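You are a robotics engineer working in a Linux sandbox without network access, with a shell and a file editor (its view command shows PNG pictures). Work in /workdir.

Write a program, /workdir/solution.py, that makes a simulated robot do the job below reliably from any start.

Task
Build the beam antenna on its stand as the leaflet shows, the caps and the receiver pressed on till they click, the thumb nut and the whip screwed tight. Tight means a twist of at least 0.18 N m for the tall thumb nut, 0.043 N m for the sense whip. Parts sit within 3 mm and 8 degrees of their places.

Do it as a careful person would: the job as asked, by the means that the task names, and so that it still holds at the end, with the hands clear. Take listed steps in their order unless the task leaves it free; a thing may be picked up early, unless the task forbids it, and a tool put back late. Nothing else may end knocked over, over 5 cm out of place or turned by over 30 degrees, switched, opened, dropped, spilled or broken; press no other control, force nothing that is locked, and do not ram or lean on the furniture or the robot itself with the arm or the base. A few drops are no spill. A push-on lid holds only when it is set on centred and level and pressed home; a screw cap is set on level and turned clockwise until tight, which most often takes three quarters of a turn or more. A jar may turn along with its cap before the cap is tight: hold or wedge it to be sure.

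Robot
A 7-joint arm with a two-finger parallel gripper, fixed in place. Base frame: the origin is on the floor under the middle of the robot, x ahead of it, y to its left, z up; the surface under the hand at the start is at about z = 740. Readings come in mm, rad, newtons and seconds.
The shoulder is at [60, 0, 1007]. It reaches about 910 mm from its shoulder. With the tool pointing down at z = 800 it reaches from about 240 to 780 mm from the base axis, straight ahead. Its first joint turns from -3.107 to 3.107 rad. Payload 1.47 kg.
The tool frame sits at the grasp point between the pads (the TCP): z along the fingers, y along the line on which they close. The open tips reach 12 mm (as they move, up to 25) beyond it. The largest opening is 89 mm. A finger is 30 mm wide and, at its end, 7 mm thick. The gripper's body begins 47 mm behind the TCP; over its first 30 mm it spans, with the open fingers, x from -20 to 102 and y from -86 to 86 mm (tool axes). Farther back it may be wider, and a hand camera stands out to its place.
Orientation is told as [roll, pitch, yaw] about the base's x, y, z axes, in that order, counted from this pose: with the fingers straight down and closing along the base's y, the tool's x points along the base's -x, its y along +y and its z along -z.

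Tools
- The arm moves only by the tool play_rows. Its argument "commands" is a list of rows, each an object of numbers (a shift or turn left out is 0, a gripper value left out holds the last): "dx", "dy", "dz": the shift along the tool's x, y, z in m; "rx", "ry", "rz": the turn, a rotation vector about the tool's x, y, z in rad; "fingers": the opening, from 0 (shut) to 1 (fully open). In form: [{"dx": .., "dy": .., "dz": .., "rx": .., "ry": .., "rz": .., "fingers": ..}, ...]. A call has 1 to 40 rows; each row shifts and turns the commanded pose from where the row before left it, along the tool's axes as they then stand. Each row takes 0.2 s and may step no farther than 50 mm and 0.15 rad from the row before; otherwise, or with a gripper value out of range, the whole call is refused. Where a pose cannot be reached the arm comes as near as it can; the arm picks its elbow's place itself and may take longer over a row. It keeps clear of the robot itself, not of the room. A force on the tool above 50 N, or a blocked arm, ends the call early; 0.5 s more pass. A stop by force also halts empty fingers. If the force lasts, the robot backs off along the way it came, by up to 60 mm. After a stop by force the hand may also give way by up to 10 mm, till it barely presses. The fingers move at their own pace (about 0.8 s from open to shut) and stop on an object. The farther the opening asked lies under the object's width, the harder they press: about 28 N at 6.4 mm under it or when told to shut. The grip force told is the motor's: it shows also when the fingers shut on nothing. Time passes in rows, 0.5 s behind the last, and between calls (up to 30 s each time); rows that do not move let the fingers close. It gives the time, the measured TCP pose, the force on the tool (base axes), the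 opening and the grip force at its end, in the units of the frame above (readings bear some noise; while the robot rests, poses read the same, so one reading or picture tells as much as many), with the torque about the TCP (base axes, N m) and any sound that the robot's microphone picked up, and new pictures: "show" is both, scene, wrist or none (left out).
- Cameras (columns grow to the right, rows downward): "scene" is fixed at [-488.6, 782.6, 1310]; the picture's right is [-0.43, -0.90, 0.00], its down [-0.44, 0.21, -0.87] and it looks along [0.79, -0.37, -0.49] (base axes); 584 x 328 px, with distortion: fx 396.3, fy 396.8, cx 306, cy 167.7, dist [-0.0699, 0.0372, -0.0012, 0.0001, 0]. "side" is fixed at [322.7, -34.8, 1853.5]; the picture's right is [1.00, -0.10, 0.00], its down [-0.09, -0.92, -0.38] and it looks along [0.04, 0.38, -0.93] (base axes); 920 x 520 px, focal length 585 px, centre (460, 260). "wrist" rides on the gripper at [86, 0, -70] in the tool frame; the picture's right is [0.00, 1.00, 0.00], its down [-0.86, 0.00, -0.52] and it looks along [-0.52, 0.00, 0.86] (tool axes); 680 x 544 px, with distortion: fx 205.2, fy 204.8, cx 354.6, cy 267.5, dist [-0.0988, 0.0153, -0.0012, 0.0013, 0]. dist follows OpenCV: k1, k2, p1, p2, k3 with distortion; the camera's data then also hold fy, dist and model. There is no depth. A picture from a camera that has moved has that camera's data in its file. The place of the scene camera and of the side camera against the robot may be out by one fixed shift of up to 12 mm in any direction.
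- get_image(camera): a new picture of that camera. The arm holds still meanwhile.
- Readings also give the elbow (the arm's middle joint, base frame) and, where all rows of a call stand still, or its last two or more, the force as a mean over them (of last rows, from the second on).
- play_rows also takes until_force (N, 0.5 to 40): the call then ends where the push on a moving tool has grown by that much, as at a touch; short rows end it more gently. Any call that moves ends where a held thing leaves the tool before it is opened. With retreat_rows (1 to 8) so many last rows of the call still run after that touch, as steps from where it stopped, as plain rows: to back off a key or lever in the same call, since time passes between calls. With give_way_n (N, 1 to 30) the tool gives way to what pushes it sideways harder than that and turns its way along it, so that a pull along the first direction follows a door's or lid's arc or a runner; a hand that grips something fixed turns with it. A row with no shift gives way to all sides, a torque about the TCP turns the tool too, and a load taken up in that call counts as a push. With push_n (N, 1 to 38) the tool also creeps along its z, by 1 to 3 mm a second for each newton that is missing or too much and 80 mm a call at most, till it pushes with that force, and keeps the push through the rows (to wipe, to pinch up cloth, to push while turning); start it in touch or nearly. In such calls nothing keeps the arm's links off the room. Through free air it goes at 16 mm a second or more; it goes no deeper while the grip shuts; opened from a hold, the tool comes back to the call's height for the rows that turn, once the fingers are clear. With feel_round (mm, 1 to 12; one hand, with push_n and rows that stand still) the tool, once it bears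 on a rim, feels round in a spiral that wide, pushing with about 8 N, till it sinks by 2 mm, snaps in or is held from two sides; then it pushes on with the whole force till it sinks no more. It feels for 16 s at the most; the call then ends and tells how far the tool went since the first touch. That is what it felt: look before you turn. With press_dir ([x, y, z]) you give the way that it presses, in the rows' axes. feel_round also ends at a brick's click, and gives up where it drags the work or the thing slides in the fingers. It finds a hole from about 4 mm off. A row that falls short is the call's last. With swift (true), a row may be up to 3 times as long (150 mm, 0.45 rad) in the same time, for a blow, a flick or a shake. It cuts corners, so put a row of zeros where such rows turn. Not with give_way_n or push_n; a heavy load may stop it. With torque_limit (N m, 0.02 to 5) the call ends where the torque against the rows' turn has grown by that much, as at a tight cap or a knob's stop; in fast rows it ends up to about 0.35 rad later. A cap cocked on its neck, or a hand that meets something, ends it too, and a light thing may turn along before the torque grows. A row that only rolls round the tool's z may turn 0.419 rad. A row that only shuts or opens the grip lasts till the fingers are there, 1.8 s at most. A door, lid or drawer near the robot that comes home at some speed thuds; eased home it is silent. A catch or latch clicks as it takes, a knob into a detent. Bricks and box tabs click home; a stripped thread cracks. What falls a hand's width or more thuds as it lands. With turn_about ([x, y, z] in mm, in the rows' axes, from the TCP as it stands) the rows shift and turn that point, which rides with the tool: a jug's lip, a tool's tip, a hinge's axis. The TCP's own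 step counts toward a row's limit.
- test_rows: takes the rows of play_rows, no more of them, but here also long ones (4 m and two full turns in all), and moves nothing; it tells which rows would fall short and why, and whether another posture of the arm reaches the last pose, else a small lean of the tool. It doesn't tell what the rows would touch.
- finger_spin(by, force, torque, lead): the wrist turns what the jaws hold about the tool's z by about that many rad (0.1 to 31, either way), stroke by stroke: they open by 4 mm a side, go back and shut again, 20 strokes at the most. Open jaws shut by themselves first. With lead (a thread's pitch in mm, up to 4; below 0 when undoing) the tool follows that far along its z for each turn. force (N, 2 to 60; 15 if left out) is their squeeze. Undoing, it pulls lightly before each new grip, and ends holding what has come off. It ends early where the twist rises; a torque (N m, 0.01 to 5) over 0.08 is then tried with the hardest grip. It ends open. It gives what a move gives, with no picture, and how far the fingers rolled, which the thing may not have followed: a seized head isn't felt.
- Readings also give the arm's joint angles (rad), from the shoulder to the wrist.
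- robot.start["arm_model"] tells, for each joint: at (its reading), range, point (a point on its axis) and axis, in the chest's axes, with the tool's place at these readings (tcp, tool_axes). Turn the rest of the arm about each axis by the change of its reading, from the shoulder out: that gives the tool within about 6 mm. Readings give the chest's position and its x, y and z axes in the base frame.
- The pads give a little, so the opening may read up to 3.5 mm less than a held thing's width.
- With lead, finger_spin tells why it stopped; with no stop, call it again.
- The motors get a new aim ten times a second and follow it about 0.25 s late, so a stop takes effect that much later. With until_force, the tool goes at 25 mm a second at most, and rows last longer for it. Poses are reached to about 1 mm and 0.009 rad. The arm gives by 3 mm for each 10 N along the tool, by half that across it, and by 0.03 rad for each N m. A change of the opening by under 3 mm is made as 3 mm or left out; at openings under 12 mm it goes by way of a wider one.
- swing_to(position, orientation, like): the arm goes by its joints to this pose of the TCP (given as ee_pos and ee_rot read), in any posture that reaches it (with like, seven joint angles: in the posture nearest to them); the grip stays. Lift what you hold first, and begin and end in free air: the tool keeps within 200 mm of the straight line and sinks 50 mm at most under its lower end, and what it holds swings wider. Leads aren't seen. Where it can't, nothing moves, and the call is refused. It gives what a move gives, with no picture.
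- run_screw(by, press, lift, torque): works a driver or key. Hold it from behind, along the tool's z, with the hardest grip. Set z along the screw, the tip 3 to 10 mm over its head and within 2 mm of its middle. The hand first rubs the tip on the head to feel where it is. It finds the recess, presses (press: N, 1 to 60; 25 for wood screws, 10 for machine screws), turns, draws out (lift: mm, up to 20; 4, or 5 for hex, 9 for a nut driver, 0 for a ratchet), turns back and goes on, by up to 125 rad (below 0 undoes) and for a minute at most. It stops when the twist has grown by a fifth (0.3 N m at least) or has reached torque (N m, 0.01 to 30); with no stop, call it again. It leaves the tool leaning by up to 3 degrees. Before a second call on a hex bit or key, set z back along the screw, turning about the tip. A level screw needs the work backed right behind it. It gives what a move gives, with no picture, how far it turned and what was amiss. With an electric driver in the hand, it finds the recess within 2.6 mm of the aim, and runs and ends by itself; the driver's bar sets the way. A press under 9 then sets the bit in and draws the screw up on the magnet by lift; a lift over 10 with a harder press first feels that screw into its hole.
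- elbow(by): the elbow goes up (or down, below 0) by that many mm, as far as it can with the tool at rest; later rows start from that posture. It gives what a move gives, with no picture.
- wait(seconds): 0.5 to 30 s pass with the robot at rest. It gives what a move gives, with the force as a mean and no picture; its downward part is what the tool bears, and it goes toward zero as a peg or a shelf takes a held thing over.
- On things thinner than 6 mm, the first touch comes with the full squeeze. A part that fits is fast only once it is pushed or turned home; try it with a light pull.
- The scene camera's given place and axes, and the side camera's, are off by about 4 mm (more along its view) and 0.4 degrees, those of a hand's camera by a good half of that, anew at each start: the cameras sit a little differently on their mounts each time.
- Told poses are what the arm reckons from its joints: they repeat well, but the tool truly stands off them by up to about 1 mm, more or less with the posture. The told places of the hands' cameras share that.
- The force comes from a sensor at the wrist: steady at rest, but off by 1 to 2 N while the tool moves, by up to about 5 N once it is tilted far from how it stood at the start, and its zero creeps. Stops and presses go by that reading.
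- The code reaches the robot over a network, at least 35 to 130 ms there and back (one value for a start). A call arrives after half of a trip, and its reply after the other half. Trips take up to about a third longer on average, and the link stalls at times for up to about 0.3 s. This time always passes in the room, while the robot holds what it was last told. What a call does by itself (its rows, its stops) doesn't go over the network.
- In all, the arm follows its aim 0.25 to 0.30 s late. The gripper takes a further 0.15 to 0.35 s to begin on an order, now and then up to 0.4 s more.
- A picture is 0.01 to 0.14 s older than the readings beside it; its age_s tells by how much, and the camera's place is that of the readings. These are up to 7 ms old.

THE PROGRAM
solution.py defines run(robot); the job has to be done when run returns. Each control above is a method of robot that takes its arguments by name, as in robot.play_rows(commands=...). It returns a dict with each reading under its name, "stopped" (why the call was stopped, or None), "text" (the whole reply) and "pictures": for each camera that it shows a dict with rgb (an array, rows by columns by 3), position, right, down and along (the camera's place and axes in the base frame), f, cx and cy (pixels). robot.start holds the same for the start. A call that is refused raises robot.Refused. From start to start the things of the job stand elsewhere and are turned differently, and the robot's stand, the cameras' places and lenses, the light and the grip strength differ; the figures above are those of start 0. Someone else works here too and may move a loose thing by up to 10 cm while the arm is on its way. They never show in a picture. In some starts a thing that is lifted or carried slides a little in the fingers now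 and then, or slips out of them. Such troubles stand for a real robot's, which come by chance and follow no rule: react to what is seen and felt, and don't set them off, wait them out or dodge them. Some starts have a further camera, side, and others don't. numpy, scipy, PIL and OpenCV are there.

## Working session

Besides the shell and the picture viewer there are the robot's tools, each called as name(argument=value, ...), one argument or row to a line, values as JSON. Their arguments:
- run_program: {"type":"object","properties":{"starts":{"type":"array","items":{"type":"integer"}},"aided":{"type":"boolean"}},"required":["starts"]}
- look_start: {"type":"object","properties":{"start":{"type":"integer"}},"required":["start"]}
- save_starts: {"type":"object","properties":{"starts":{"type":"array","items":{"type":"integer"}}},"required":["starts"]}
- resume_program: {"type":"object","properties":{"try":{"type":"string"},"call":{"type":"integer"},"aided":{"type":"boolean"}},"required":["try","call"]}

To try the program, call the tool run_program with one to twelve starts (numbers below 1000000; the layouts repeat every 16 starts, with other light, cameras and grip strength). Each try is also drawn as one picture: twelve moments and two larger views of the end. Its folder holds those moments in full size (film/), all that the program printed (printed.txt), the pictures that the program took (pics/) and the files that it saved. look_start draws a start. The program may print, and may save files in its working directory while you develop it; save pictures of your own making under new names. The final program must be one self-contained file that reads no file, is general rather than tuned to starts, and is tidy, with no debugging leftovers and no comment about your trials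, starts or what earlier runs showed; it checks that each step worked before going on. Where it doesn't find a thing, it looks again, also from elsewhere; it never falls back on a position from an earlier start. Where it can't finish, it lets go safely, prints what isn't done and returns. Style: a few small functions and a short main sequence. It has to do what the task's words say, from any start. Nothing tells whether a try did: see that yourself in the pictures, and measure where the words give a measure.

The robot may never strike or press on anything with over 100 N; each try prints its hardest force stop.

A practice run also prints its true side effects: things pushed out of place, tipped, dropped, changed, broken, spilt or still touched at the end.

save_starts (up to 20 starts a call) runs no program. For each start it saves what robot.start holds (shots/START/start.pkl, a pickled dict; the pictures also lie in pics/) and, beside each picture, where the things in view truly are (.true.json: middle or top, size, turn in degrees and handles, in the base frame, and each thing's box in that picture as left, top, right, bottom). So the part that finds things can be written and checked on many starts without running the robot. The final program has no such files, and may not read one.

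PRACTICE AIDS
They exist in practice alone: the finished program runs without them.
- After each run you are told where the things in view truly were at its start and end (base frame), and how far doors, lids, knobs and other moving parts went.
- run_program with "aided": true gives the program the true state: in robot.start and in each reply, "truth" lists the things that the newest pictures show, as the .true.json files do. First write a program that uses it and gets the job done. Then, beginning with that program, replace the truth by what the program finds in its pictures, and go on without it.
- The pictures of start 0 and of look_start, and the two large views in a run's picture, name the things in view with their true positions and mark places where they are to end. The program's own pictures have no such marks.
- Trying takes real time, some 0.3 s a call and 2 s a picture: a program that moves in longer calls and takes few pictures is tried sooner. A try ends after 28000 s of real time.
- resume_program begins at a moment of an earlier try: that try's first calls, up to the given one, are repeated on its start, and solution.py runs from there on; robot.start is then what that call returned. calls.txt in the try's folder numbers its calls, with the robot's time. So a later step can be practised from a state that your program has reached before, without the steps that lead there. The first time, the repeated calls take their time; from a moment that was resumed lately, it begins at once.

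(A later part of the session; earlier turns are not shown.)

```bash
cd /workdir; cat > /tmp/a.py <<'E'
import json,pickle,cv2,numpy as np
for s in range(16):
    d=pickle.load(open(f'shots/{s}/start.pkl','rb'))
    print('==',s,d['ee_pos'],d['ee_rot'],list(d['pictures']),d['chest position'],d['joint angles'])
    for c,p in d['pictures'].items(): print('   ',c,p['position'],p['along'],p['f'],p['rgb'].shape)
    T={}
    for c in d['pictures']:
        for t in json.load(open(f'shots/{s}/pics/000_{c}.true.json'))['things']:
            T[(t['name'],tuple(t['centre']))]=t
    for t in T.values(): print('   ',t['name'],t['centre'],t['size'],t['yaw'],t['tilt'],t['foot_top_z'])
E
python3 /tmp/a.py
```

```text
== 0 [435.8, 244.1, 1049.9] [0.0, 0.0, 0.0] ['scene', 'wrist', 'side'] [-0.0, 0.1, 1007.0] [0.592, -0.106, -0.014, 1.92, -0.002, 1.328, -2.564]
    scene [-488.6  782.6 1310. ] [ 0.7889 -0.3726 -0.4887] 396.3 (328, 584, 3)
    wrist [ 350.1  244.7 1120.9] [ 5.168e-01 -2.000e-04 -8.560e-01] 205.2 (544, 680, 3)
    side [ 322.7  -34.8 1853.5] [ 0.0362  0.3759 -0.926 ] 585.4 (520, 920, 3)
    antenna boom [298.0, 303.0, 759.0] [432.0, 16.0, 38.0] 140.0 0 [740.0, 778.0]
    blue antenna element [842.0, 338.0, 747.0] [22.0, 176.0, 14.0] 47.0 0 [740.0, 754.0]
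    red antenna element [537.0, 80.0, 747.0] [22.0, 164.0, 14.0] 77.0 0 [740.0, 754.0]
    orange antenna element [598.0, 211.0, 747.0] [22.0, 154.0, 14.0] 46.0 0 [740.0, 754.0]
    yellow antenna element [619.0, 133.0, 747.0] [22.0, 148.0, 14.0] 45.0 0 [740.0, 754.0]
    green antenna element [740.0, 178.0, 747.0] [22.0, 142.0, 14.0] -106.0 0 [740.0, 754.0]
    purple antenna element [628.0, 342.0, 747.0] [22.0, 136.0, 14.0] -71.0 0 [740.0, 754.0]
    tall thumb nut [269.0, 614.0, 751.0] [25.0, 25.0, 35.0] -128.0 78 [735.0, 767.0]
    push cap [100.0, 777.0, 747.0] [16.0, 16.0, 15.0] 60.0 0 [740.0, 755.0]
    push cap [100.0, 712.0, 747.0] [16.0, 16.0, 15.0] 67.0 0 [740.0, 755.0]
    push cap [6.0, 534.0, 747.0] [16.0, 16.0, 15.0] -44.0 0 [740.0, 755.0]
    push cap [347.0, 686.0, 747.0] [16.0, 16.0, 15.0] 165.0 0 [740.0, 755.0]
    push cap [185.0, 605.0, 747.0] [16.0, 16.0, 15.0] 64.0 0 [740.0, 755.0]
    push cap [242.0, 499.0, 747.0] [16.0, 16.0, 15.0] 162.0 0 [740.0, 755.0]
    signal receiver [273.0, 432.0, 756.0] [44.0, 32.0, 42.0] -162.0 90 [740.0, 772.0]
    sense whip [332.0, 611.0, 747.0] [15.0, 15.0, 58.0] -153.0 95 [737.0, 757.0]
== 1 [438.4, -250.9, 1069.2] [0.0, 0.0, 0.002] ['scene', 'wrist', 'side'] [0.1, 0.1, 1007.1] [-0.63, -0.086, 0.042, 1.843, 0.003, 1.384, 2.552]
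    scene [ 146.7  977.9 1162.8] [ 0.2647 -0.8973 -0.3532] 401.8 (328, 584, 3)
    wrist [ 353.1 -251.5 1140.2] [ 5.153e-01  7.000e-04 -8.570e-01] 205.2 (544, 680, 3)
    side [ 244.4  221.5 1857.4] [ 0.1571 -0.1089 -0.9816] 629.1 (520, 920, 3)
    antenna boom [343.0, 107.0, 759.0] [432.0, 16.0, 38.0] -91.0 0 [740.0, 778.0]
    blue antenna element [508.0, -281.0, 747.0] [22.0, 176.0, 14.0] -180.0 0 [740.0, 754.0]
    red antenna element [277.0, -250.0, 747.0] [22.0, 164.0, 14.0] 170.0 0 [740.0, 754.0]
    orange antenna element [388.0, -24.0, 747.0] [22.0, 154.0, 14.0] -1.0 0 [740.0, 754.0]
    yellow antenna element [593.0, -312.0, 747.0] [22.0, 148.0, 14.0] -140.0 0 [740.0, 754.0]
    green antenna element [549.0, -103.0, 747.0] [22.0, 142.0, 14.0] -63.0 0 [740.0, 754.0]
    purple antenna element [390.0, -250.0, 747.0] [22.0, 136.0, 14.0] -18.0 0 [740.0, 754.0]
    tall thumb nut [423.0, 131.0, 751.0] [25.0, 25.0, 35.0] -83.0 78 [735.0, 767.0]
    push cap [516.0, 228.0, 747.0] [16.0, 16.0, 15.0] 87.0 0 [740.0, 755.0]
    push cap [285.0, 91.0, 747.0] [16.0, 16.0, 15.0] -78.0 0 [740.0, 755.0]
    push cap [390.0, 280.0, 747.0] [16.0, 16.0, 15.0] -149.0 0 [740.0, 755.0]
    push cap [525.0, 296.0, 747.0] [16.0, 16.0, 15.0] 83.0 0 [740.0, 755.0]
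    push cap [448.0, 282.0, 747.0] [16.0, 16.0, 15.0] -142.0 0 [740.0, 755.0]
    push cap [726.0, 323.0, 747.0] [16.0, 16.0, 15.0] -9.0 0 [740.0, 755.0]
    signal receiver [483.0, 519.0, 756.0] [44.0, 32.0, 42.0] 52.0 90 [740.0, 772.0]
    sense whip [303.0, 363.0, 747.0] [15.0, 15.0, 58.0] 159.0 95 [737.0, 757.0]
== 2 [341.8, 142.5, 1005.8] [0.0, 0.0, -0.002] ['scene', 'wrist', 'side'] [0.1, -0.0, 1007.0] [1.004, -0.62, -0.429, 2.429, -0.253, 1.297, -2.424]
    scene [-116.1  663.9 1162.5] [ 0.6243 -0.6943 -0.3581] 424.0 (328, 584, 3)
    wrist [ 255.6  142.2 1077.3] [ 0.5171 -0.002  -0.856 ] 205.2 (544, 680, 3)
    side [ 136.9 -282.6 1841.7] [ 0.2999  0.1599 -0.9405] 670.1 (520, 920, 3)
    antenna boom [308.0, -55.0, 759.0] [432.0, 16.0, 38.0] -94.0 0 [740.0, 778.0]
    blue antenna element [469.0, -472.0, 747.0] [22.0, 176.0, 14.0] -9.0 0 [740.0, 754.0]
    red antenna element [389.0, -517.0, 747.0] [22.0, 164.0, 14.0] -13.0 0 [740.0, 754.0]
    orange antenna element [569.0, -203.0, 747.0] [22.0, 154.0, 14.0] -109.0 0 [740.0, 754.0]
    yellow antenna element [417.0, -163.0, 747.0] [22.0, 148.0, 14.0] -6.0 0 [740.0, 754.0]
    green antenna element [629.0, -373.0, 747.0] [22.0, 142.0, 14.0] 5.0 0 [740.0, 754.0]
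    purple antenna element [371.0, -335.0, 747.0] [22.0, 136.0, 14.0] 93.0 0 [740.0, 754.0]
    tall thumb nut [632.0, 80.0, 751.0] [25.0, 25.0, 35.0] 82.0 78 [735.0, 767.0]
    push cap [477.0, 313.0, 747.0] [16.0, 16.0, 15.0] 34.0 0 [740.0, 755.0]
    push cap [472.0, 155.0, 747.0] [16.0, 16.0, 15.0] -61.0 0 [740.0, 755.0]
    push cap [372.0, 217.0, 747.0] [16.0, 16.0, 15.0] -128.0 0 [740.0, 755.0]
    push cap [676.0, 152.0, 747.0] [16.0, 16.0, 15.0] -52.0 0 [740.0, 755.0]
    push cap [507.0, 41.0, 747.0] [16.0, 16.0, 15.0] 180.0 0 [740.0, 755.0]
    push cap [360.0, 61.0, 747.0] [16.0, 16.0, 15.0] -151.0 0 [740.0, 755.0]
    signal receiver [396.0, 336.0, 756.0] [44.0, 32.0, 42.0] -98.0 90 [740.0, 772.0]
    sense whip [712.0, 228.0, 747.0] [15.0, 15.0, 58.0] -31.0 95 [737.0, 757.0]
== 3 [461.0, 40.4, 992.7] [0.0, 0.001, -0.002] ['scene', 'wrist', 'side'] [-0.2, -0.1, 1007.0] [1.553, -0.787, -1.126, 2.164, -0.702, 1.429, -2.445]
    scene [-555.5  526.3 1245.5] [ 0.8958 -0.1316 -0.4246] 405.2 (328, 584, 3)
    wrist [ 375.4   40.8 1064.1] [ 0.516   0.     -0.8566] 205.2 (544, 680, 3)
    side [ -20.2  316.7 1846.8] [ 0.3191  0.0929 -0.9431] 682.5 (520, 920, 3)
    antenna boom [316.0, 240.0, 759.0] [432.0, 16.0, 38.0] -44.0 0 [740.0, 778.0]
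    blue antenna element [691.0, 176.0, 747.0] [22.0, 176.0, 14.0] -14.0 0 [740.0, 754.0]
    red antenna element [524.0, -32.0, 747.0] [22.0, 164.0, 14.0] -134.0 0 [740.0, 754.0]
    orange antenna element [526.0, 222.0, 747.0] [22.0, 154.0, 14.0] 3.0 0 [740.0, 754.0]
    yellow antenna element [383.0, 87.0, 747.0] [22.0, 148.0, 14.0] 66.0 0 [740.0, 754.0]
    green antenna element [465.0, 157.0, 747.0] [22.0, 142.0, 14.0] 39.0 0 [740.0, 754.0]
    purple antenna element [672.0, -18.0, 747.0] [22.0, 136.0, 14.0] 82.0 0 [740.0, 754.0]
    tall thumb nut [139.0, 344.0, 751.0] [25.0, 25.0, 35.0] -167.0 78 [735.0, 767.0]
    push cap [356.0, 557.0, 747.0] [16.0, 16.0, 15.0] 32.0 0 [740.0, 755.0]
    push cap [148.0, 736.0, 747.0] [16.0, 16.0, 15.0] -10.0 0 [740.0, 755.0]
    push cap [-3.0, 465.0, 747.0] [16.0, 16.0, 15.0] 73.0 0 [740.0, 755.0]
    push cap [307.0, 595.0, 747.0] [16.0, 16.0, 15.0] 117.0 0 [740.0, 755.0]
    push cap [296.0, 537.0, 747.0] [16.0, 16.0, 15.0] -129.0 0 [740.0, 755.0]
    push cap [380.0, 463.0, 747.0] [16.0, 16.0, 15.0] -96.0 0 [740.0, 755.0]
    signal receiver [91.0, 601.0, 756.0] [44.0, 32.0, 42.0] 94.0 90 [740.0, 772.0]
    sense whip [148.0, 526.0, 747.0] [15.0, 15.0, 58.0] 25.0 95 [737.0, 757.0]
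== 4 [432.0, 314.0, 993.1] [-0.002, 0.0, -0.002] ['scene', 'wrist', 'side'] [0.0, -0.1, 1007.1] [0.642, 0.042, 0.059, 1.916, -0.003, 1.183, -2.435]
    scene [ -71.1  833.4 1297.2] [ 0.5251 -0.6924 -0.4949] 357.5 (328, 584, 3)
    wrist [ 345.9  314.7 1064.2] [ 0.5182 -0.0027 -0.8552] 205.2 (544, 680, 3)
    side [ 427.3 -106.  1937.5] [ 0.0688  0.0681 -0.9953] 461.3 (520, 920, 3)
    antenna boom [393.0, 53.0, 759.0] [432.0, 16.0, 38.0] 95.0 0 [740.0, 778.0]
    blue antenna element [533.0, -124.0, 747.0] [22.0, 176.0, 14.0] 142.0 0 [740.0, 754.0]
    red antenna element [301.0, -432.0, 747.0] [22.0, 164.0, 14.0] 26.0 0 [740.0, 754.0]
    orange antenna element [699.0, -268.0, 747.0] [22.0, 154.0, 14.0] -80.0 0 [740.0, 754.0]
    yellow antenna element [435.0, -320.0, 747.0] [22.0, 148.0, 14.0] -15.0 0 [740.0, 754.0]
    green antenna element [526.0, -340.0, 747.0] [22.0, 142.0, 14.0] 16.0 0 [740.0, 754.0]
    purple antenna element [321.0, -121.0, 747.0] [22.0, 136.0, 14.0] -7.0 0 [740.0, 754.0]
    tall thumb nut [325.0, 157.0, 751.0] [25.0, 25.0, 35.0] -63.0 78 [735.0, 767.0]
    push cap [294.0, 495.0, 747.0] [16.0, 16.0, 15.0] -42.0 0 [740.0, 755.0]
    push cap [317.0, -8.0, 747.0] [16.0, 16.0, 15.0] -73.0 0 [740.0, 755.0]
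    push cap [522.0, 184.0, 747.0] [16.0, 16.0, 15.0] -22.0 0 [740.0, 755.0]
    push cap [441.0, 311.0, 747.0] [16.0, 16.0, 15.0] -2.0 0 [740.0, 755.0]
    push cap [569.0, 188.0, 747.0] [16.0, 16.0, 15.0] 37.0 0 [740.0, 755.0]
    push cap [294.0, 315.0, 747.0] [16.0, 16.0, 15.0] 172.0 0 [740.0, 755.0]
    signal receiver [510.0, 275.0, 756.0] [44.0, 32.0, 42.0] -123.0 90 [740.0, 772.0]
    sense whip [508.0, 529.0, 747.0] [15.0, 15.0, 58.0] 40.0 95 [737.0, 757.0]
== 5 [371.4, 122.0, 1078.0] [0.0, 0.0, 0.0] ['scene', 'wrist', 'side'] [-0.0, -0.1, 1007.0] [1.19, -0.621, -0.585, 2.168, -0.326, 1.515, -2.426]
    scene [-155.4  826.9 1098.6] [ 0.6564 -0.6987 -0.2845] 414.6 (328, 584, 3)
    wrist [ 285.9  122.2 1148.9] [ 5.173e-01 -7.000e-04 -8.558e-01] 205.2 (544, 680, 3)
    side [ 755.8  191.9 1900.6] [-0.243  -0.1126 -0.9635] 700.2 (520, 920, 3)
    antenna boom [347.0, -30.0, 759.0] [432.0, 16.0, 38.0] 80.0 0 [740.0, 778.0]
    blue antenna element [544.0, -191.0, 747.0] [22.0, 176.0, 14.0] -92.0 0 [740.0, 754.0]
    red antenna element [309.0, -390.0, 747.0] [22.0, 164.0, 14.0] 24.0 0 [740.0, 754.0]
    orange antenna element [804.0, -197.0, 747.0] [22.0, 154.0, 14.0] 132.0 0 [740.0, 754.0]
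    yellow antenna element [417.0, -391.0, 747.0] [22.0, 148.0, 14.0] 167.0 0 [740.0, 754.0]
    green antenna element [627.0, -350.0, 747.0] [22.0, 142.0, 14.0] -176.0 0 [740.0, 754.0]
    purple antenna element [521.0, -106.0, 747.0] [22.0, 136.0, 14.0] 53.0 0 [740.0, 754.0]
    tall thumb nut [369.0, 472.0, 751.0] [25.0, 25.0, 35.0] -85.0 78 [735.0, 767.0]
    push cap [345.0, 553.0, 747.0] [16.0, 16.0, 15.0] -115.0 0 [740.0, 755.0]
    push cap [402.0, 356.0, 747.0] [16.0, 16.0, 15.0] 130.0 0 [740.0, 755.0]
    push cap [557.0, 209.0, 747.0] [16.0, 16.0, 15.0] 24.0 0 [740.0, 755.0]
    push cap [556.0, 287.0, 747.0] [16.0, 16.0, 15.0] 101.0 0 [740.0, 755.0]
    push cap [620.0, 374.0, 747.0] [16.0, 16.0, 15.0] -169.0 0 [740.0, 755.0]
    push cap [643.0, 466.0, 747.0] [16.0, 16.0, 15.0] 177.0 0 [740.0, 755.0]
    signal receiver [429.0, 297.0, 758.0] [44.0, 32.0, 42.0] -39.0 96 [739.0, 777.0]
    sense whip [550.0, 479.0, 747.0] [15.0, 15.0, 58.0] -167.0 95 [737.0, 757.0]
== 6 [146.1, 376.8, 1092.4] [0.0, 0.0, 0.0] ['scene', 'wrist', 'side'] [0.1, -0.2, 1007.0] [1.346, -0.307, 0.002, 1.995, 0.0, 1.454, -1.796]
    scene [-498.6  790.3 1297.8] [ 0.776  -0.401  -0.4868] 398.1 (328, 584, 3)
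    wrist [  60.2  377.2 1163.4] [ 0.5178  0.0014 -0.8555] 205.2 (544, 680, 3)
    side [-232.1  298.5 2171.8] [ 0.3913  0.1041 -0.9144] 714.3 (520, 920, 3)
    antenna boom [306.0, 233.0, 759.0] [432.0, 16.0, 38.0] 130.0 0 [740.0, 778.0]
    blue antenna element [808.0, 297.0, 747.0] [22.0, 176.0, 14.0] 52.0 0 [740.0, 754.0]
    red antenna element [611.0, 156.0, 747.0] [22.0, 164.0, 14.0] -139.0 0 [740.0, 754.0]
    orange antenna element [406.0, 250.0, 747.0] [22.0, 154.0, 14.0] 40.0 0 [740.0, 754.0]
    yellow antenna element [569.0, 107.0, 747.0] [22.0, 148.0, 14.0] 43.0 0 [740.0, 754.0]
    green antenna element [533.0, 353.0, 747.0] [22.0, 142.0, 14.0] -175.0 0 [740.0, 754.0]
    purple antenna element [676.0, 244.0, 747.0] [22.0, 136.0, 14.0] -159.0 0 [740.0, 754.0]
    tall thumb nut [269.0, 703.0, 751.0] [25.0, 25.0, 35.0] 65.0 78 [735.0, 767.0]
    push cap [3.0, 619.0, 747.0] [16.0, 16.0, 15.0] -158.0 0 [740.0, 755.0]
    push cap [175.0, 775.0, 747.0] [16.0, 16.0, 15.0] 70.0 0 [740.0, 755.0]
    push cap [476.0, 500.0, 747.0] [16.0, 16.0, 15.0] -65.0 0 [740.0, 755.0]
    push cap [258.0, 390.0, 747.0] [16.0, 16.0, 15.0] -150.0 0 [740.0, 755.0]
    push cap [95.0, 393.0, 747.0] [16.0, 16.0, 15.0] -10.0 0 [740.0, 755.0]
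    push cap [265.0, 509.0, 747.0] [16.0, 16.0, 15.0] 51.0 0 [740.0, 755.0]
    signal receiver [162.0, 646.0, 760.0] [44.0, 32.0, 42.0] -44.0 90 [744.0, 776.0]
    sense whip [66.0, 666.0, 747.0] [15.0, 15.0, 58.0] -64.0 95 [737.0, 757.0]
== 7 [393.5, 243.8, 1080.7] [0.0, 0.0, 0.0] ['scene', 'wrist', 'side'] [0.0, 0.0, 1006.9] [0.766, -0.223, -0.119, 1.95, -0.026, 1.414, -2.487]
    scene [-602.8  403.3 1189.8] [ 0.9199  0.0184 -0.3918] 380.9 (328, 584, 3)
    wrist [ 307.7  243.2 1151.7] [ 0.5169  0.001  -0.856 ] 205.2 (544, 680, 3)
    side [ 273.5   24.7 1854.3] [ 0.0436  0.2511 -0.967 ] 619.8 (520, 920, 3)
    antenna boom [338.0, 228.0, 759.0] [432.0, 16.0, 38.0] -47.0 0 [740.0, 778.0]
    blue antenna element [535.0, 270.0, 747.0] [22.0, 176.0, 14.0] -24.0 0 [740.0, 754.0]
    red antenna element [496.0, 132.0, 747.0] [22.0, 164.0, 14.0] 42.0 0 [740.0, 754.0]
    orange antenna element [726.0, 195.0, 747.0] [22.0, 154.0, 14.0] 45.0 0 [740.0, 754.0]
    yellow antenna element [798.0, 286.0, 747.0] [22.0, 148.0, 14.0] 70.0 0 [740.0, 754.0]
    green antenna element [698.0, 68.0, 747.0] [22.0, 142.0, 14.0] -170.0 0 [740.0, 754.0]
    purple antenna element [561.0, -24.0, 747.0] [22.0, 136.0, 14.0] 91.0 0 [740.0, 754.0]
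    tall thumb nut [255.0, 243.0, 751.0] [25.0, 25.0, 35.0] 33.0 78 [735.0, 767.0]
    push cap [89.0, 423.0, 747.0] [16.0, 16.0, 15.0] 45.0 0 [740.0, 755.0]
    push cap [260.0, 403.0, 747.0] [16.0, 16.0, 15.0] -123.0 0 [740.0, 755.0]
    push cap [259.0, 482.0, 747.0] [16.0, 16.0, 15.0] -132.0 0 [740.0, 755.0]
    push cap [-94.0, 607.0, 747.0] [16.0, 16.0, 15.0] -43.0 0 [740.0, 755.0]
    push cap [44.0, 519.0, 747.0] [16.0, 16.0, 15.0] -144.0 0 [740.0, 755.0]
    push cap [362.0, 539.0, 747.0] [16.0, 16.0, 15.0] -61.0 0 [740.0, 755.0]
    signal receiver [66.0, 666.0, 760.0] [44.0, 32.0, 42.0] 1.0 90 [744.0, 776.0]
    sense whip [-1.0, 591.0, 747.0] [15.0, 15.0, 58.0] -176.0 95 [737.0, 757.0]
== 8 [391.8, -11.4, 1054.0] [0.0, 0.0, -0.002] ['scene', 'wrist', 'side'] [0.1, 0.0, 1007.0] [0.923, -0.709, -0.684, 2.239, -0.426, 1.496, -2.738]
    scene [-174.8  837.2 1086.4] [ 0.7211 -0.6444 -0.2545] 424.0 (328, 584, 3)
    wrist [ 306.3  -10.8 1125.2] [ 5.168e-01  1.000e-04 -8.561e-01] 205.2 (544, 680, 3)
    side [ 213.9  321.8 1841.3] [ 0.2383 -0.13   -0.9624] 406.5 (520, 920, 3)
    antenna boom [417.0, 116.0, 759.0] [432.0, 16.0, 38.0] -92.0 0 [740.0, 778.0]
    blue antenna element [638.0, -279.0, 747.0] [22.0, 176.0, 14.0] -87.0 0 [740.0, 754.0]
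    red antenna element [535.0, -29.0, 747.0] [22.0, 164.0, 14.0] -88.0 0 [740.0, 754.0]
    orange antenna element [816.0, -124.0, 747.0] [22.0, 154.0, 14.0] 98.0 0 [740.0, 754.0]
    yellow antenna element [378.0, -223.0, 747.0] [22.0, 148.0, 14.0] -16.0 0 [740.0, 754.0]
    green antenna element [535.0, -140.0, 747.0] [22.0, 142.0, 14.0] 164.0 0 [740.0, 754.0]
    purple antenna element [323.0, 38.0, 747.0] [22.0, 136.0, 14.0] -38.0 0 [740.0, 754.0]
    tall thumb nut [574.0, 346.0, 751.0] [25.0, 25.0, 35.0] -82.0 78 [735.0, 767.0]
    push cap [536.0, 619.0, 747.0] [16.0, 16.0, 15.0] 146.0 0 [740.0, 755.0]
    push cap [388.0, 590.0, 747.0] [16.0, 16.0, 15.0] -175.0 0 [740.0, 755.0]
    push cap [488.0, 357.0, 747.0] [16.0, 16.0, 15.0] -75.0 0 [740.0, 755.0]
    push cap [454.0, 573.0, 747.0] [16.0, 16.0, 15.0] 167.0 0 [740.0, 755.0]
    push cap [434.0, 407.0, 747.0] [16.0, 16.0, 15.0] -147.0 0 [740.0, 755.0]
    push cap [731.0, 552.0, 747.0] [16.0, 16.0, 15.0] -115.0 0 [740.0, 755.0]
    signal receiver [551.0, 269.0, 756.0] [44.0, 32.0, 42.0] -105.0 90 [740.0, 772.0]
    sense whip [370.0, 534.0, 747.0] [15.0, 15.0, 58.0] -4.0 95 [737.0, 757.0]
== 9 [459.1, -59.7, 1032.9] [0.0, 0.0, 0.002] ['scene', 'wrist', 'side'] [0.1, 0.1, 1006.9] [-1.641, -0.813, 1.073, 2.063, 0.693, 1.552, 2.384]
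    scene [-436.   769.9 1136.7] [ 0.782  -0.5163 -0.3493] 373.1 (328, 584, 3)
    wrist [ 373.9  -59.9 1103.6] [ 5.182e-01 -6.000e-04 -8.553e-01] 205.2 (544, 680, 3)
    side [ 569.2  569.7 1823.2] [-0.1233 -0.2756 -0.9533] 714.3 (520, 920, 3)
    antenna boom [303.0, 205.0, 759.0] [432.0, 16.0, 38.0] 145.0 0 [740.0, 778.0]
    blue antenna element [716.0, 45.0, 747.0] [22.0, 176.0, 14.0] 53.0 0 [740.0, 754.0]
    red antenna element [549.0, -65.0, 747.0] [22.0, 164.0, 14.0] 45.0 0 [740.0, 754.0]
    orange antenna element [831.0, 171.0, 747.0] [22.0, 154.0, 14.0] -174.0 0 [740.0, 754.0]
    yellow antenna element [683.0, 3.0, 747.0] [22.0, 148.0, 14.0] 47.0 0 [740.0, 754.0]
    green antenna element [649.0, 253.0, 747.0] [22.0, 142.0, 14.0] -10.0 0 [740.0, 754.0]
    purple antenna element [626.0, -56.0, 747.0] [22.0, 136.0, 14.0] 45.0 0 [740.0, 754.0]
    tall thumb nut [143.0, 487.0, 751.0] [25.0, 25.0, 35.0] 163.0 78 [735.0, 767.0]
    push cap [60.0, 542.0, 747.0] [16.0, 16.0, 15.0] 130.0 0 [740.0, 755.0]
    push cap [114.0, 415.0, 747.0] [16.0, 16.0, 15.0] 114.0 0 [740.0, 755.0]
    push cap [45.0, 621.0, 747.0] [16.0, 16.0, 15.0] 29.0 0 [740.0, 755.0]
    push cap [398.0, 410.0, 747.0] [16.0, 16.0, 15.0] 31.0 0 [740.0, 755.0]
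    push cap [326.0, 353.0, 747.0] [16.0, 16.0, 15.0] 153.0 0 [740.0, 755.0]
    push cap [357.0, 594.0, 747.0] [16.0, 16.0, 15.0] 37.0 0 [740.0, 755.0]
    signal receiver [45.0, 476.0, 756.0] [44.0, 32.0, 42.0] 173.0 90 [740.0, 772.0]
    sense whip [213.0, 420.0, 747.0] [15.0, 15.0, 58.0] 89.0 95 [737.0, 757.0]
== 10 [438.3, 143.2, 1014.2] [0.002, 0.0, 0.0] ['scene', 'wrist', 'side'] [0.0, -0.1, 1007.1] [1.656, -0.597, -1.047, 2.131, -0.518, 1.367, -2.33]
    scene [  59.6 1130.3 1109.2] [ 0.3879 -0.877  -0.2834] 424.0 (328, 584, 3)
    wrist [ 352.9  143.3 1085.2] [ 5.172e-01  7.000e-04 -8.559e-01] 205.2 (544, 680, 3)
    side [ 130.4  292.8 2260.2] [ 0.2171 -0.0397 -0.9753] 682.5 (520, 920, 3)
    antenna boom [362.0, 195.0, 759.0] [432.0, 16.0, 38.0] 100.0 0 [740.0, 778.0]
    blue antenna element [582.0, 18.0, 747.0] [22.0, 176.0, 14.0] 76.0 0 [740.0, 754.0]
    red antenna element [464.0, 110.0, 747.0] [22.0, 164.0, 14.0] 179.0 0 [740.0, 754.0]
    orange antenna element [761.0, -121.0, 747.0] [22.0, 154.0, 14.0] 51.0 0 [740.0, 754.0]
    yellow antenna element [505.0, -185.0, 747.0] [22.0, 148.0, 14.0] 15.0 0 [740.0, 754.0]
    green antenna element [610.0, -106.0, 747.0] [22.0, 142.0, 14.0] 4.0 0 [740.0, 754.0]
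    purple antenna element [419.0, -135.0, 747.0] [22.0, 136.0, 14.0] 9.0 0 [740.0, 754.0]
    tall thumb nut [487.0, 606.0, 751.0] [25.0, 25.0, 35.0] -99.0 78 [735.0, 767.0]
    push cap [598.0, 367.0, 747.0] [16.0, 16.0, 15.0] 91.0 0 [740.0, 755.0]
    push cap [349.0, 633.0, 747.0] [16.0, 16.0, 15.0] -57.0 0 [740.0, 755.0]
    push cap [361.0, 545.0, 747.0] [16.0, 16.0, 15.0] 27.0 0 [740.0, 755.0]
    push cap [465.0, 293.0, 747.0] [16.0, 16.0, 15.0] -17.0 0 [740.0, 755.0]
    push cap [583.0, 448.0, 747.0] [16.0, 16.0, 15.0] 89.0 0 [740.0, 755.0]
    push cap [698.0, 361.0, 747.0] [16.0, 16.0, 15.0] 131.0 0 [740.0, 755.0]
    signal receiver [648.0, 396.0, 756.0] [44.0, 32.0, 42.0] 91.0 90 [740.0, 772.0]
    sense whip [566.0, 307.0, 747.0] [15.0, 15.0, 58.0] -76.0 95 [737.0, 757.0]
== 11 [466.7, -214.2, 1062.4] [0.0, 0.0, 0.0] ['scene', 'wrist', 'side'] [0.2, 0.1, 1006.9] [-0.482, -0.068, -0.002, 1.843, 0.0, 1.367, 2.658]
    scene [-203.3  852.5 1069.4] [ 0.6932 -0.6918 -0.202 ] 424.0 (328, 584, 3)
    wrist [ 381.1 -213.4 1133.6] [ 5.185e-01  3.000e-04 -8.551e-01] 205.2 (544, 680, 3)
    side [  75.   287.8 1846.6] [ 0.3431 -0.1553 -0.9264] 498.5 (520, 920, 3)
    antenna boom [371.0, 16.0, 759.0] [432.0, 16.0, 38.0] -87.0 0 [740.0, 778.0]
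    blue antenna element [547.0, -297.0, 747.0] [22.0, 176.0, 14.0] 30.0 0 [740.0, 754.0]
    red antenna element [303.0, -263.0, 747.0] [22.0, 164.0, 14.0] -7.0 0 [740.0, 754.0]
    orange antenna element [664.0, -346.0, 747.0] [22.0, 154.0, 14.0] -11.0 0 [740.0, 754.0]
    yellow antenna element [436.0, -344.0, 747.0] [22.0, 148.0, 14.0] -14.0 0 [740.0, 754.0]
    green antenna element [473.0, -122.0, 747.0] [22.0, 142.0, 14.0] 136.0 0 [740.0, 754.0]
    purple antenna element [367.0, -298.0, 747.0] [22.0, 136.0, 14.0] 0.0 0 [740.0, 754.0]
    tall thumb nut [296.0, 349.0, 751.0] [25.0, 25.0, 35.0] 179.0 78 [735.0, 767.0]
    push cap [311.0, 175.0, 747.0] [16.0, 16.0, 15.0] 41.0 0 [740.0, 755.0]
    push cap [452.0, 263.0, 747.0] [16.0, 16.0, 15.0] 116.0 0 [740.0, 755.0]
    push cap [529.0, 164.0, 747.0] [16.0, 16.0, 15.0] -71.0 0 [740.0, 755.0]
    push cap [500.0, 567.0, 747.0] [16.0, 16.0, 15.0] 20.0 0 [740.0, 755.0]
    push cap [373.0, 398.0, 747.0] [16.0, 16.0, 15.0] -95.0 0 [740.0, 755.0]
    push cap [423.0, 155.0, 747.0] [16.0, 16.0, 15.0] 75.0 0 [740.0, 755.0]
    signal receiver [639.0, 280.0, 756.0] [44.0, 32.0, 42.0] -62.0 90 [740.0, 772.0]
    sense whip [435.0, 322.0, 747.0] [15.0, 15.0, 58.0] 41.0 95 [737.0, 757.0]
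== 12 [451.5, -102.4, 1000.8] [0.0, 0.0, 0.0] ['scene', 'wrist', 'side'] [0.0, -0.1, 1007.0] [-1.745, -0.829, 1.122, 2.136, 0.73, 1.478, 2.265]
    scene [ -80.3  792.2 1112.3] [ 0.5189 -0.8129 -0.2646] 424.0 (328, 584, 3)
    wrist [ 366.  -102.  1071.7] [ 0.5158 -0.0014 -0.8567] 205.2 (544, 680, 3)
    side [ 383.2   87.5 1896.8] [ 0.0157 -0.1576 -0.9874] 463.6 (520, 920, 3)
    antenna boom [376.0, -86.0, 759.0] [432.0, 16.0, 38.0] -91.0 0 [740.0, 778.0]
    blue antenna element [519.0, -448.0, 747.0] [22.0, 176.0, 14.0] -151.0 0 [740.0, 754.0]
    red antenna element [310.0, -444.0, 747.0] [22.0, 164.0, 14.0] -9.0 0 [740.0, 754.0]
    orange antenna element [605.0, -455.0, 747.0] [22.0, 154.0, 14.0] -177.0 0 [740.0, 754.0]
    yellow antenna element [283.0, -201.0, 747.0] [22.0, 148.0, 14.0] -36.0 0 [740.0, 754.0]
    green antenna element [555.0, -264.0, 747.0] [22.0, 142.0, 14.0] -117.0 0 [740.0, 754.0]
    purple antenna element [397.0, -413.0, 747.0] [22.0, 136.0, 14.0] -15.0 0 [740.0, 754.0]
    tall thumb nut [427.0, 163.0, 751.0] [25.0, 25.0, 35.0] -35.0 78 [735.0, 767.0]
    push cap [433.0, 267.0, 747.0] [16.0, 16.0, 15.0] 106.0 0 [740.0, 755.0]
    push cap [380.0, 211.0, 747.0] [16.0, 16.0, 15.0] -70.0 0 [740.0, 755.0]
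    push cap [540.0, 40.0, 747.0] [16.0, 16.0, 15.0] 40.0 0 [740.0, 755.0]
    push cap [364.0, 305.0, 747.0] [16.0, 16.0, 15.0] -81.0 0 [740.0, 755.0]
    push cap [294.0, 241.0, 747.0] [16.0, 16.0, 15.0] 122.0 0 [740.0, 755.0]
    push cap [630.0, -26.0, 747.0] [16.0, 16.0, 15.0] 19.0 0 [740.0, 755.0]
    signal receiver [434.0, 378.0, 756.0] [44.0, 32.0, 42.0] 85.0 90 [740.0, 772.0]
    sense whip [296.0, 158.0, 747.0] [15.0, 15.0, 58.0] -37.0 95 [737.0, 757.0]
== 13 [460.8, -48.7, 1068.0] [0.0, 0.0, 0.0] ['scene', 'wrist', 'side'] [0.1, -0.2, 1006.8] [-1.634, -0.794, 1.035, 1.967, 0.661, 1.635, 2.426]
    scene [-225.9  658.  1217.1] [ 0.6921 -0.6202 -0.3693] 424.0 (328, 584, 3)
    wrist [ 375.6  -48.7 1139.2] [ 0.518  -0.0013 -0.8554] 205.2 (544, 680, 3)
    side [ 743.3   68.7 1864.2] [-0.2166 -0.0793 -0.973 ] 714.3 (520, 920, 3)
    antenna boom [272.0, 109.0, 759.0] [432.0, 16.0, 38.0] -94.0 0 [740.0, 778.0]
    blue antenna element [537.0, -319.0, 747.0] [22.0, 176.0, 14.0] 17.0 0 [740.0, 754.0]
    red antenna element [321.0, -356.0, 747.0] [22.0, 164.0, 14.0] 11.0 0 [740.0, 754.0]
    orange antenna element [802.0, -317.0, 747.0] [22.0, 154.0, 14.0] -100.0 0 [740.0, 754.0]
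    yellow antenna element [481.0, -164.0, 747.0] [22.0, 148.0, 14.0] -98.0 0 [740.0, 754.0]
    green antenna element [609.0, -184.0, 747.0] [22.0, 142.0, 14.0] 3.0 0 [740.0, 754.0]
    purple antenna element [457.0, -288.0, 747.0] [22.0, 136.0, 14.0] 3.0 0 [740.0, 754.0]
    tall thumb nut [433.0, 425.0, 751.0] [25.0, 25.0, 35.0] -138.0 78 [735.0, 767.0]
    push cap [382.0, 341.0, 747.0] [16.0, 16.0, 15.0] -39.0 0 [740.0, 755.0]
    push cap [503.0, 158.0, 747.0] [16.0, 16.0, 15.0] -81.0 0 [740.0, 755.0]
    push cap [672.0, 381.0, 747.0] [16.0, 16.0, 15.0] 173.0 0 [740.0, 755.0]
    push cap [459.0, 308.0, 747.0] [16.0, 16.0, 15.0] -74.0 0 [740.0, 755.0]
    push cap [435.0, 358.0, 747.0] [16.0, 16.0, 15.0] 102.0 0 [740.0, 755.0]
    push cap [325.0, 121.0, 747.0] [16.0, 16.0, 15.0] 179.0 0 [740.0, 755.0]
    signal receiver [612.0, 258.0, 756.0] [44.0, 32.0, 42.0] -85.0 90 [740.0, 772.0]
    sense whip [515.0, 221.0, 747.0] [15.0, 15.0, 58.0] -91.0 95 [737.0, 757.0]
== 14 [450.4, 128.2, 987.4] [0.0, 0.0, 0.0] ['scene', 'wrist', 'side'] [-0.0, -0.1, 1006.9] [1.672, -0.606, -1.129, 2.169, -0.562, 1.306, -2.353]
    scene [ 214.3  950.1 1248.7] [ 0.1717 -0.878  -0.4468] 388.7 (328, 584, 3)
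    wrist [ 365.   128.4 1058.3] [ 5.178e-01 -7.000e-04 -8.555e-01] 205.2 (544, 680, 3)
    side [ 196.7   29.5 1918.6] [ 0.1396 -0.0048 -0.9902] 605.6 (520, 920, 3)
    antenna boom [350.0, 19.0, 759.0] [432.0, 16.0, 38.0] -91.0 0 [740.0, 778.0]
    blue antenna element [424.0, -173.0, 747.0] [22.0, 176.0, 14.0] 7.0 0 [740.0, 754.0]
    red antenna element [291.0, -307.0, 747.0] [22.0, 164.0, 14.0] -169.0 0 [740.0, 754.0]
    orange antenna element [631.0, -98.0, 747.0] [22.0, 154.0, 14.0] 175.0 0 [740.0, 754.0]
    yellow antenna element [523.0, -121.0, 747.0] [22.0, 148.0, 14.0] 47.0 0 [740.0, 754.0]
    green antenna element [684.0, -376.0, 747.0] [22.0, 142.0, 14.0] -4.0 0 [740.0, 754.0]
    purple antenna element [457.0, -385.0, 747.0] [22.0, 136.0, 14.0] -139.0 0 [740.0, 754.0]
    tall thumb nut [558.0, 191.0, 751.0] [25.0, 25.0, 35.0] 128.0 78 [735.0, 767.0]
    push cap [654.0, 396.0, 747.0] [16.0, 16.0, 15.0] 0.0 0 [740.0, 755.0]
    push cap [285.0, 181.0, 747.0] [16.0, 16.0, 15.0] 45.0 0 [740.0, 755.0]
    push cap [401.0, 200.0, 747.0] [16.0, 16.0, 15.0] 79.0 0 [740.0, 755.0]
    push cap [380.0, 371.0, 747.0] [16.0, 16.0, 15.0] 57.0 0 [740.0, 755.0]
    push cap [500.0, 288.0, 747.0] [16.0, 16.0, 15.0] 8.0 0 [740.0, 755.0]
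    push cap [349.0, 452.0, 747.0] [16.0, 16.0, 15.0] 86.0 0 [740.0, 755.0]
    signal receiver [531.0, 437.0, 760.0] [44.0, 32.0, 42.0] 10.0 90 [744.0, 776.0]
    sense whip [445.0, 387.0, 747.0] [15.0, 15.0, 58.0] 107.0 95 [737.0, 757.0]
== 15 [405.5, 223.3, 1041.3] [0.0, 0.0, -0.002] ['scene', 'wrist', 'side'] [-0.1, -0.0, 1007.1] [0.929, -0.243, -0.316, 2.068, -0.079, 1.306, -2.499]
    scene [-101.3  637.9 1124.1] [ 0.6746 -0.6769 -0.2945] 424.0 (328, 584, 3)
    wrist [ 320.1  223.7 1112.4] [ 0.5174 -0.001  -0.8557] 205.2 (544, 680, 3)
    side [ 232.  -217.7 1870.8] [ 0.2948  0.0281 -0.9552] 414.7 (520, 920, 3)
    antenna boom [330.0, -183.0, 759.0] [432.0, 16.0, 38.0] 90.0 0 [740.0, 778.0]
    blue antenna element [480.0, -482.0, 747.0] [22.0, 176.0, 14.0] -164.0 0 [740.0, 754.0]
    red antenna element [352.0, -492.0, 747.0] [22.0, 164.0, 14.0] 151.0 0 [740.0, 754.0]
    orange antenna element [646.0, -526.0, 747.0] [22.0, 154.0, 14.0] -157.0 0 [740.0, 754.0]
    yellow antenna element [441.0, -356.0, 747.0] [22.0, 148.0, 14.0] -85.0 0 [740.0, 754.0]
    green antenna element [750.0, -385.0, 747.0] [22.0, 142.0, 14.0] -112.0 0 [740.0, 754.0]
    purple antenna element [561.0, -277.0, 747.0] [22.0, 136.0, 14.0] -82.0 0 [740.0, 754.0]
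    tall thumb nut [622.0, -6.0, 751.0] [25.0, 25.0, 35.0] -6.0 78 [735.0, 767.0]
    push cap [391.0, 273.0, 747.0] [16.0, 16.0, 15.0] 38.0 0 [740.0, 755.0]
    push cap [674.0, 302.0, 747.0] [16.0, 16.0, 15.0] -67.0 0 [740.0, 755.0]
    push cap [293.0, 200.0, 747.0] [16.0, 16.0, 15.0] 13.0 0 [740.0, 755.0]
    push cap [470.0, 188.0, 747.0] [16.0, 16.0, 15.0] 43.0 0 [740.0, 755.0]
    push cap [491.0, 89.0, 747.0] [16.0, 16.0, 15.0] 46.0 0 [740.0, 755.0]
    push cap [583.0, 89.0, 747.0] [16.0, 16.0, 15.0] -162.0 0 [740.0, 755.0]
    signal receiver [657.0, 168.0, 756.0] [44.0, 32.0, 42.0] 79.0 90 [740.0, 772.0]
    sense whip [315.0, 82.0, 747.0] [15.0, 15.0, 58.0] 66.0 95 [737.0, 757.0]
```

```bash
cd /workdir; cat > /tmp/b.py <<'E'
import cv2,numpy as np
im=cv2.imread('shots/0/pics/000_side.png')
c=im[0:240,430:680]
cv2.imwrite('/tmp/v.png',cv2.resize(c,None,fx=5,fy=5,interpolation=cv2.INTER_CUBIC))
E
python3 /tmp/b.py
```

```text
(no output)
```

View /tmp/v.png

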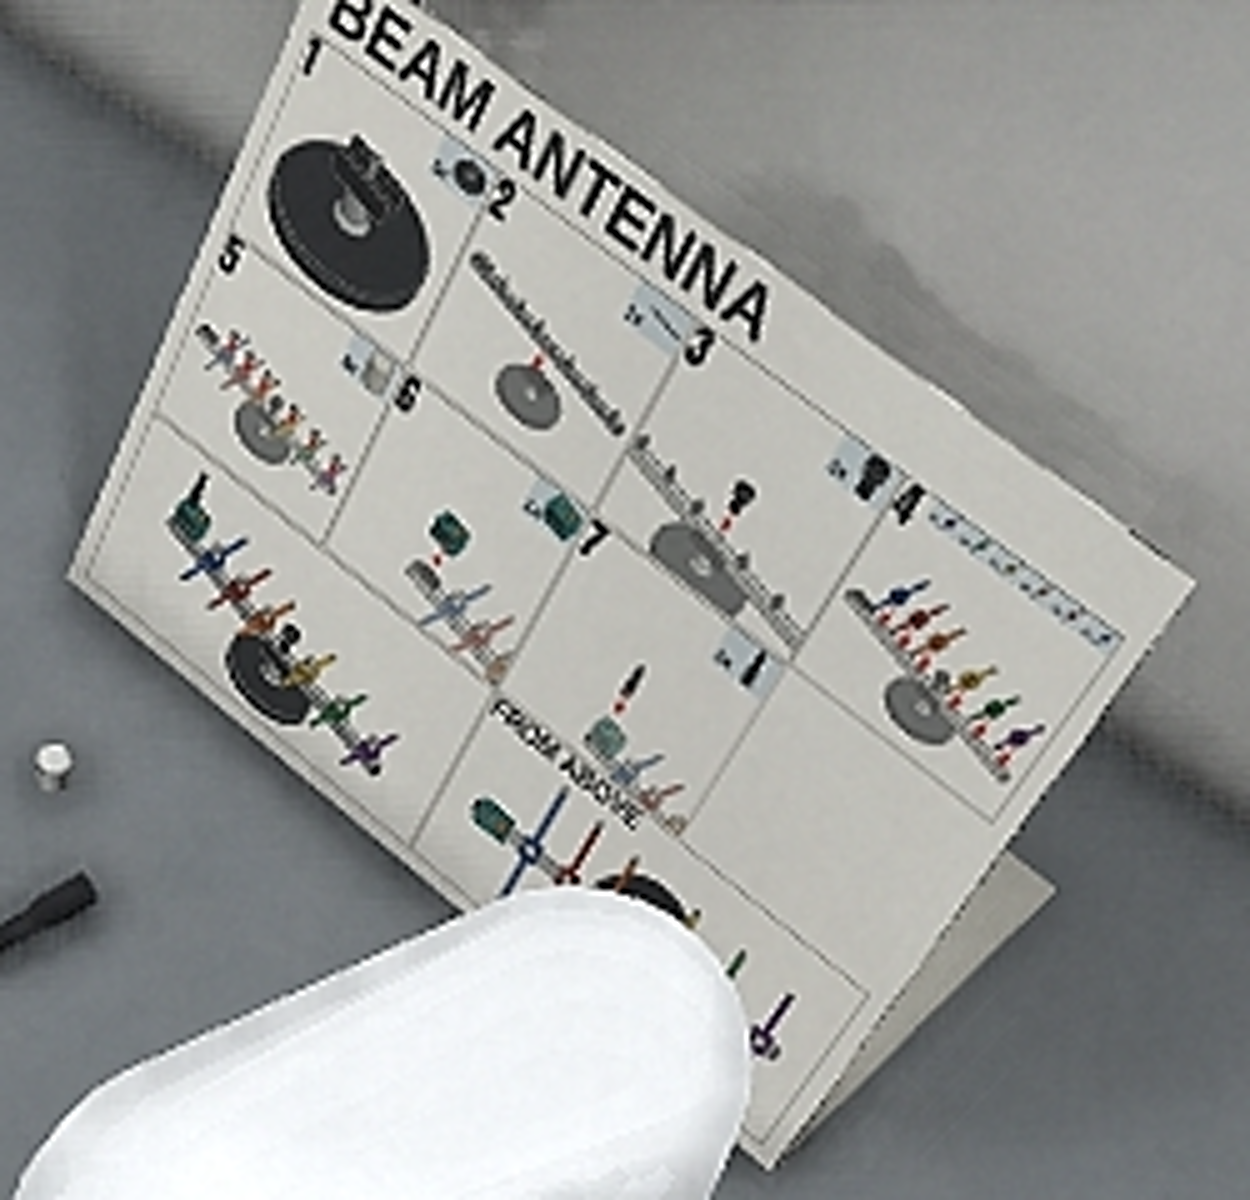

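```bash
cd /workdir; cat > /tmp/b.py <<'E'
import cv2,numpy as np
for k in range(2):
    ims=[cv2.imread(f'shots/{s}/pics/000_side.png') for s in range(1+k*6,7+k*6)]
    cv2.imwrite(f'/tmp/v{k}.png',np.vstack([np.hstack(ims[i:i+2]) for i in (0,2,4)]))
E
python3 /tmp/b.py
```

```text
(no output)
```

View /tmp/v0.png

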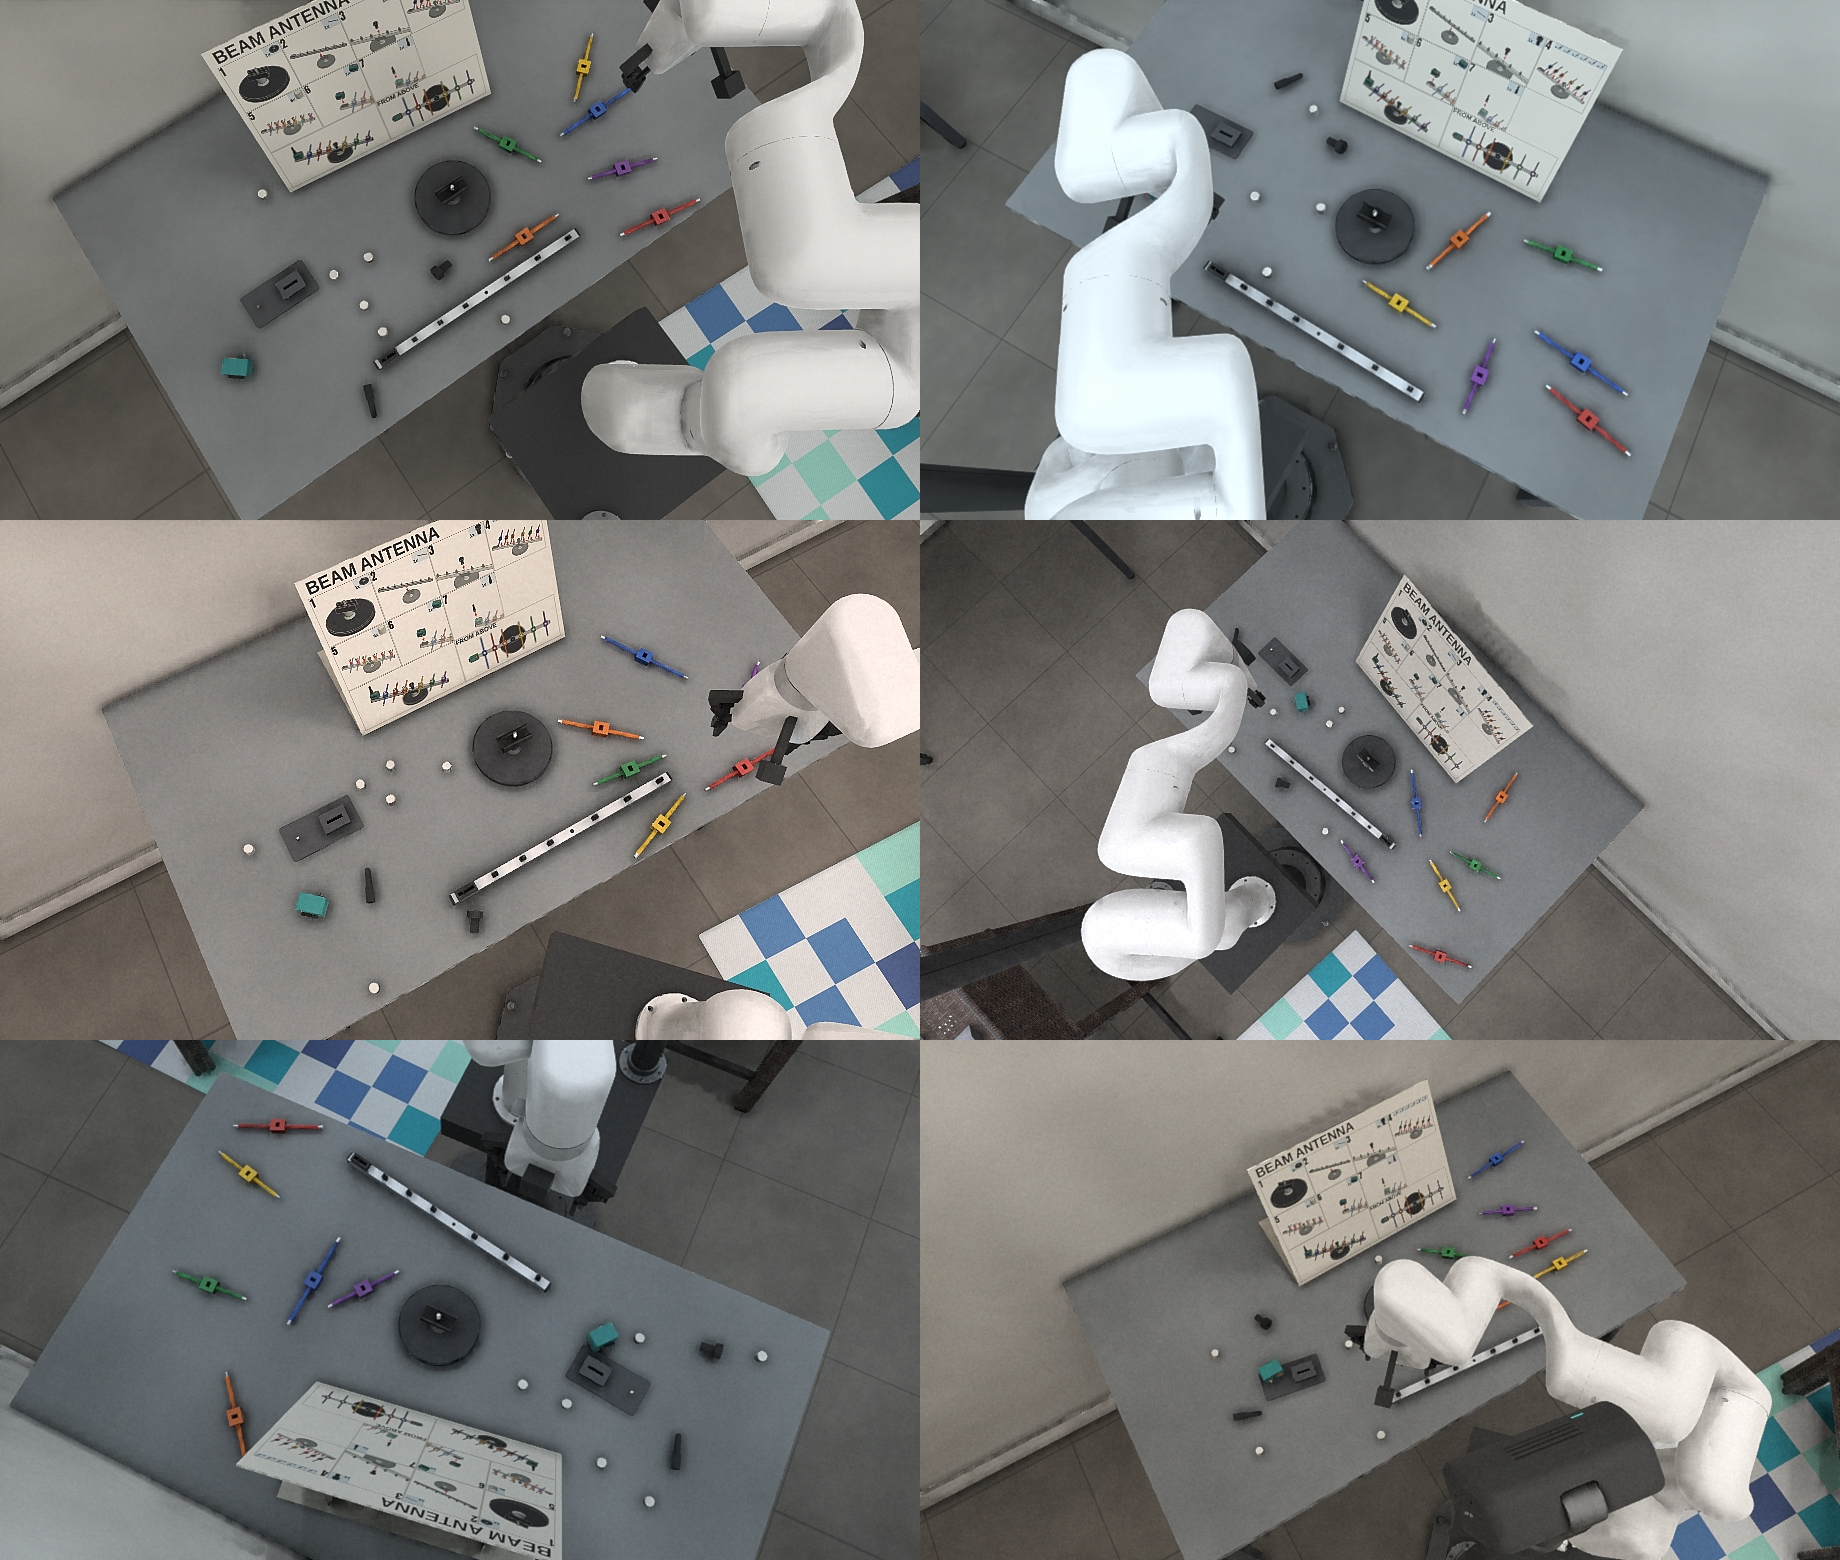

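look_start(
  start=14,
)

```text
time_s: 0.0
ee_pos: [450.4, 128.2, 987.4]
ee_rot: [0.0, 0.0, 0.0]
force: [0.0, 0.0, 0.0]
torque: [0.0, 0.0, 0.0]
opening: 88.7
finger_force: 0.1
joint angles: [1.672, -0.606, -1.129, 2.169, -0.562, 1.306, -2.353]
elbow: [121.9, -142.9, 1261.1]
chest position: [-0.0, -0.1, 1006.9]
chest axes: [[1.0, -0.0004, 0.0], [0.0004, 1.0, 0.0], [0.0, 0.0, 1.0]]
pictures: runs/002_start14/pics/000_scene.png, runs/002_start14/pics/000_wrist.png, runs/002_start14/pics/000_side.png
```

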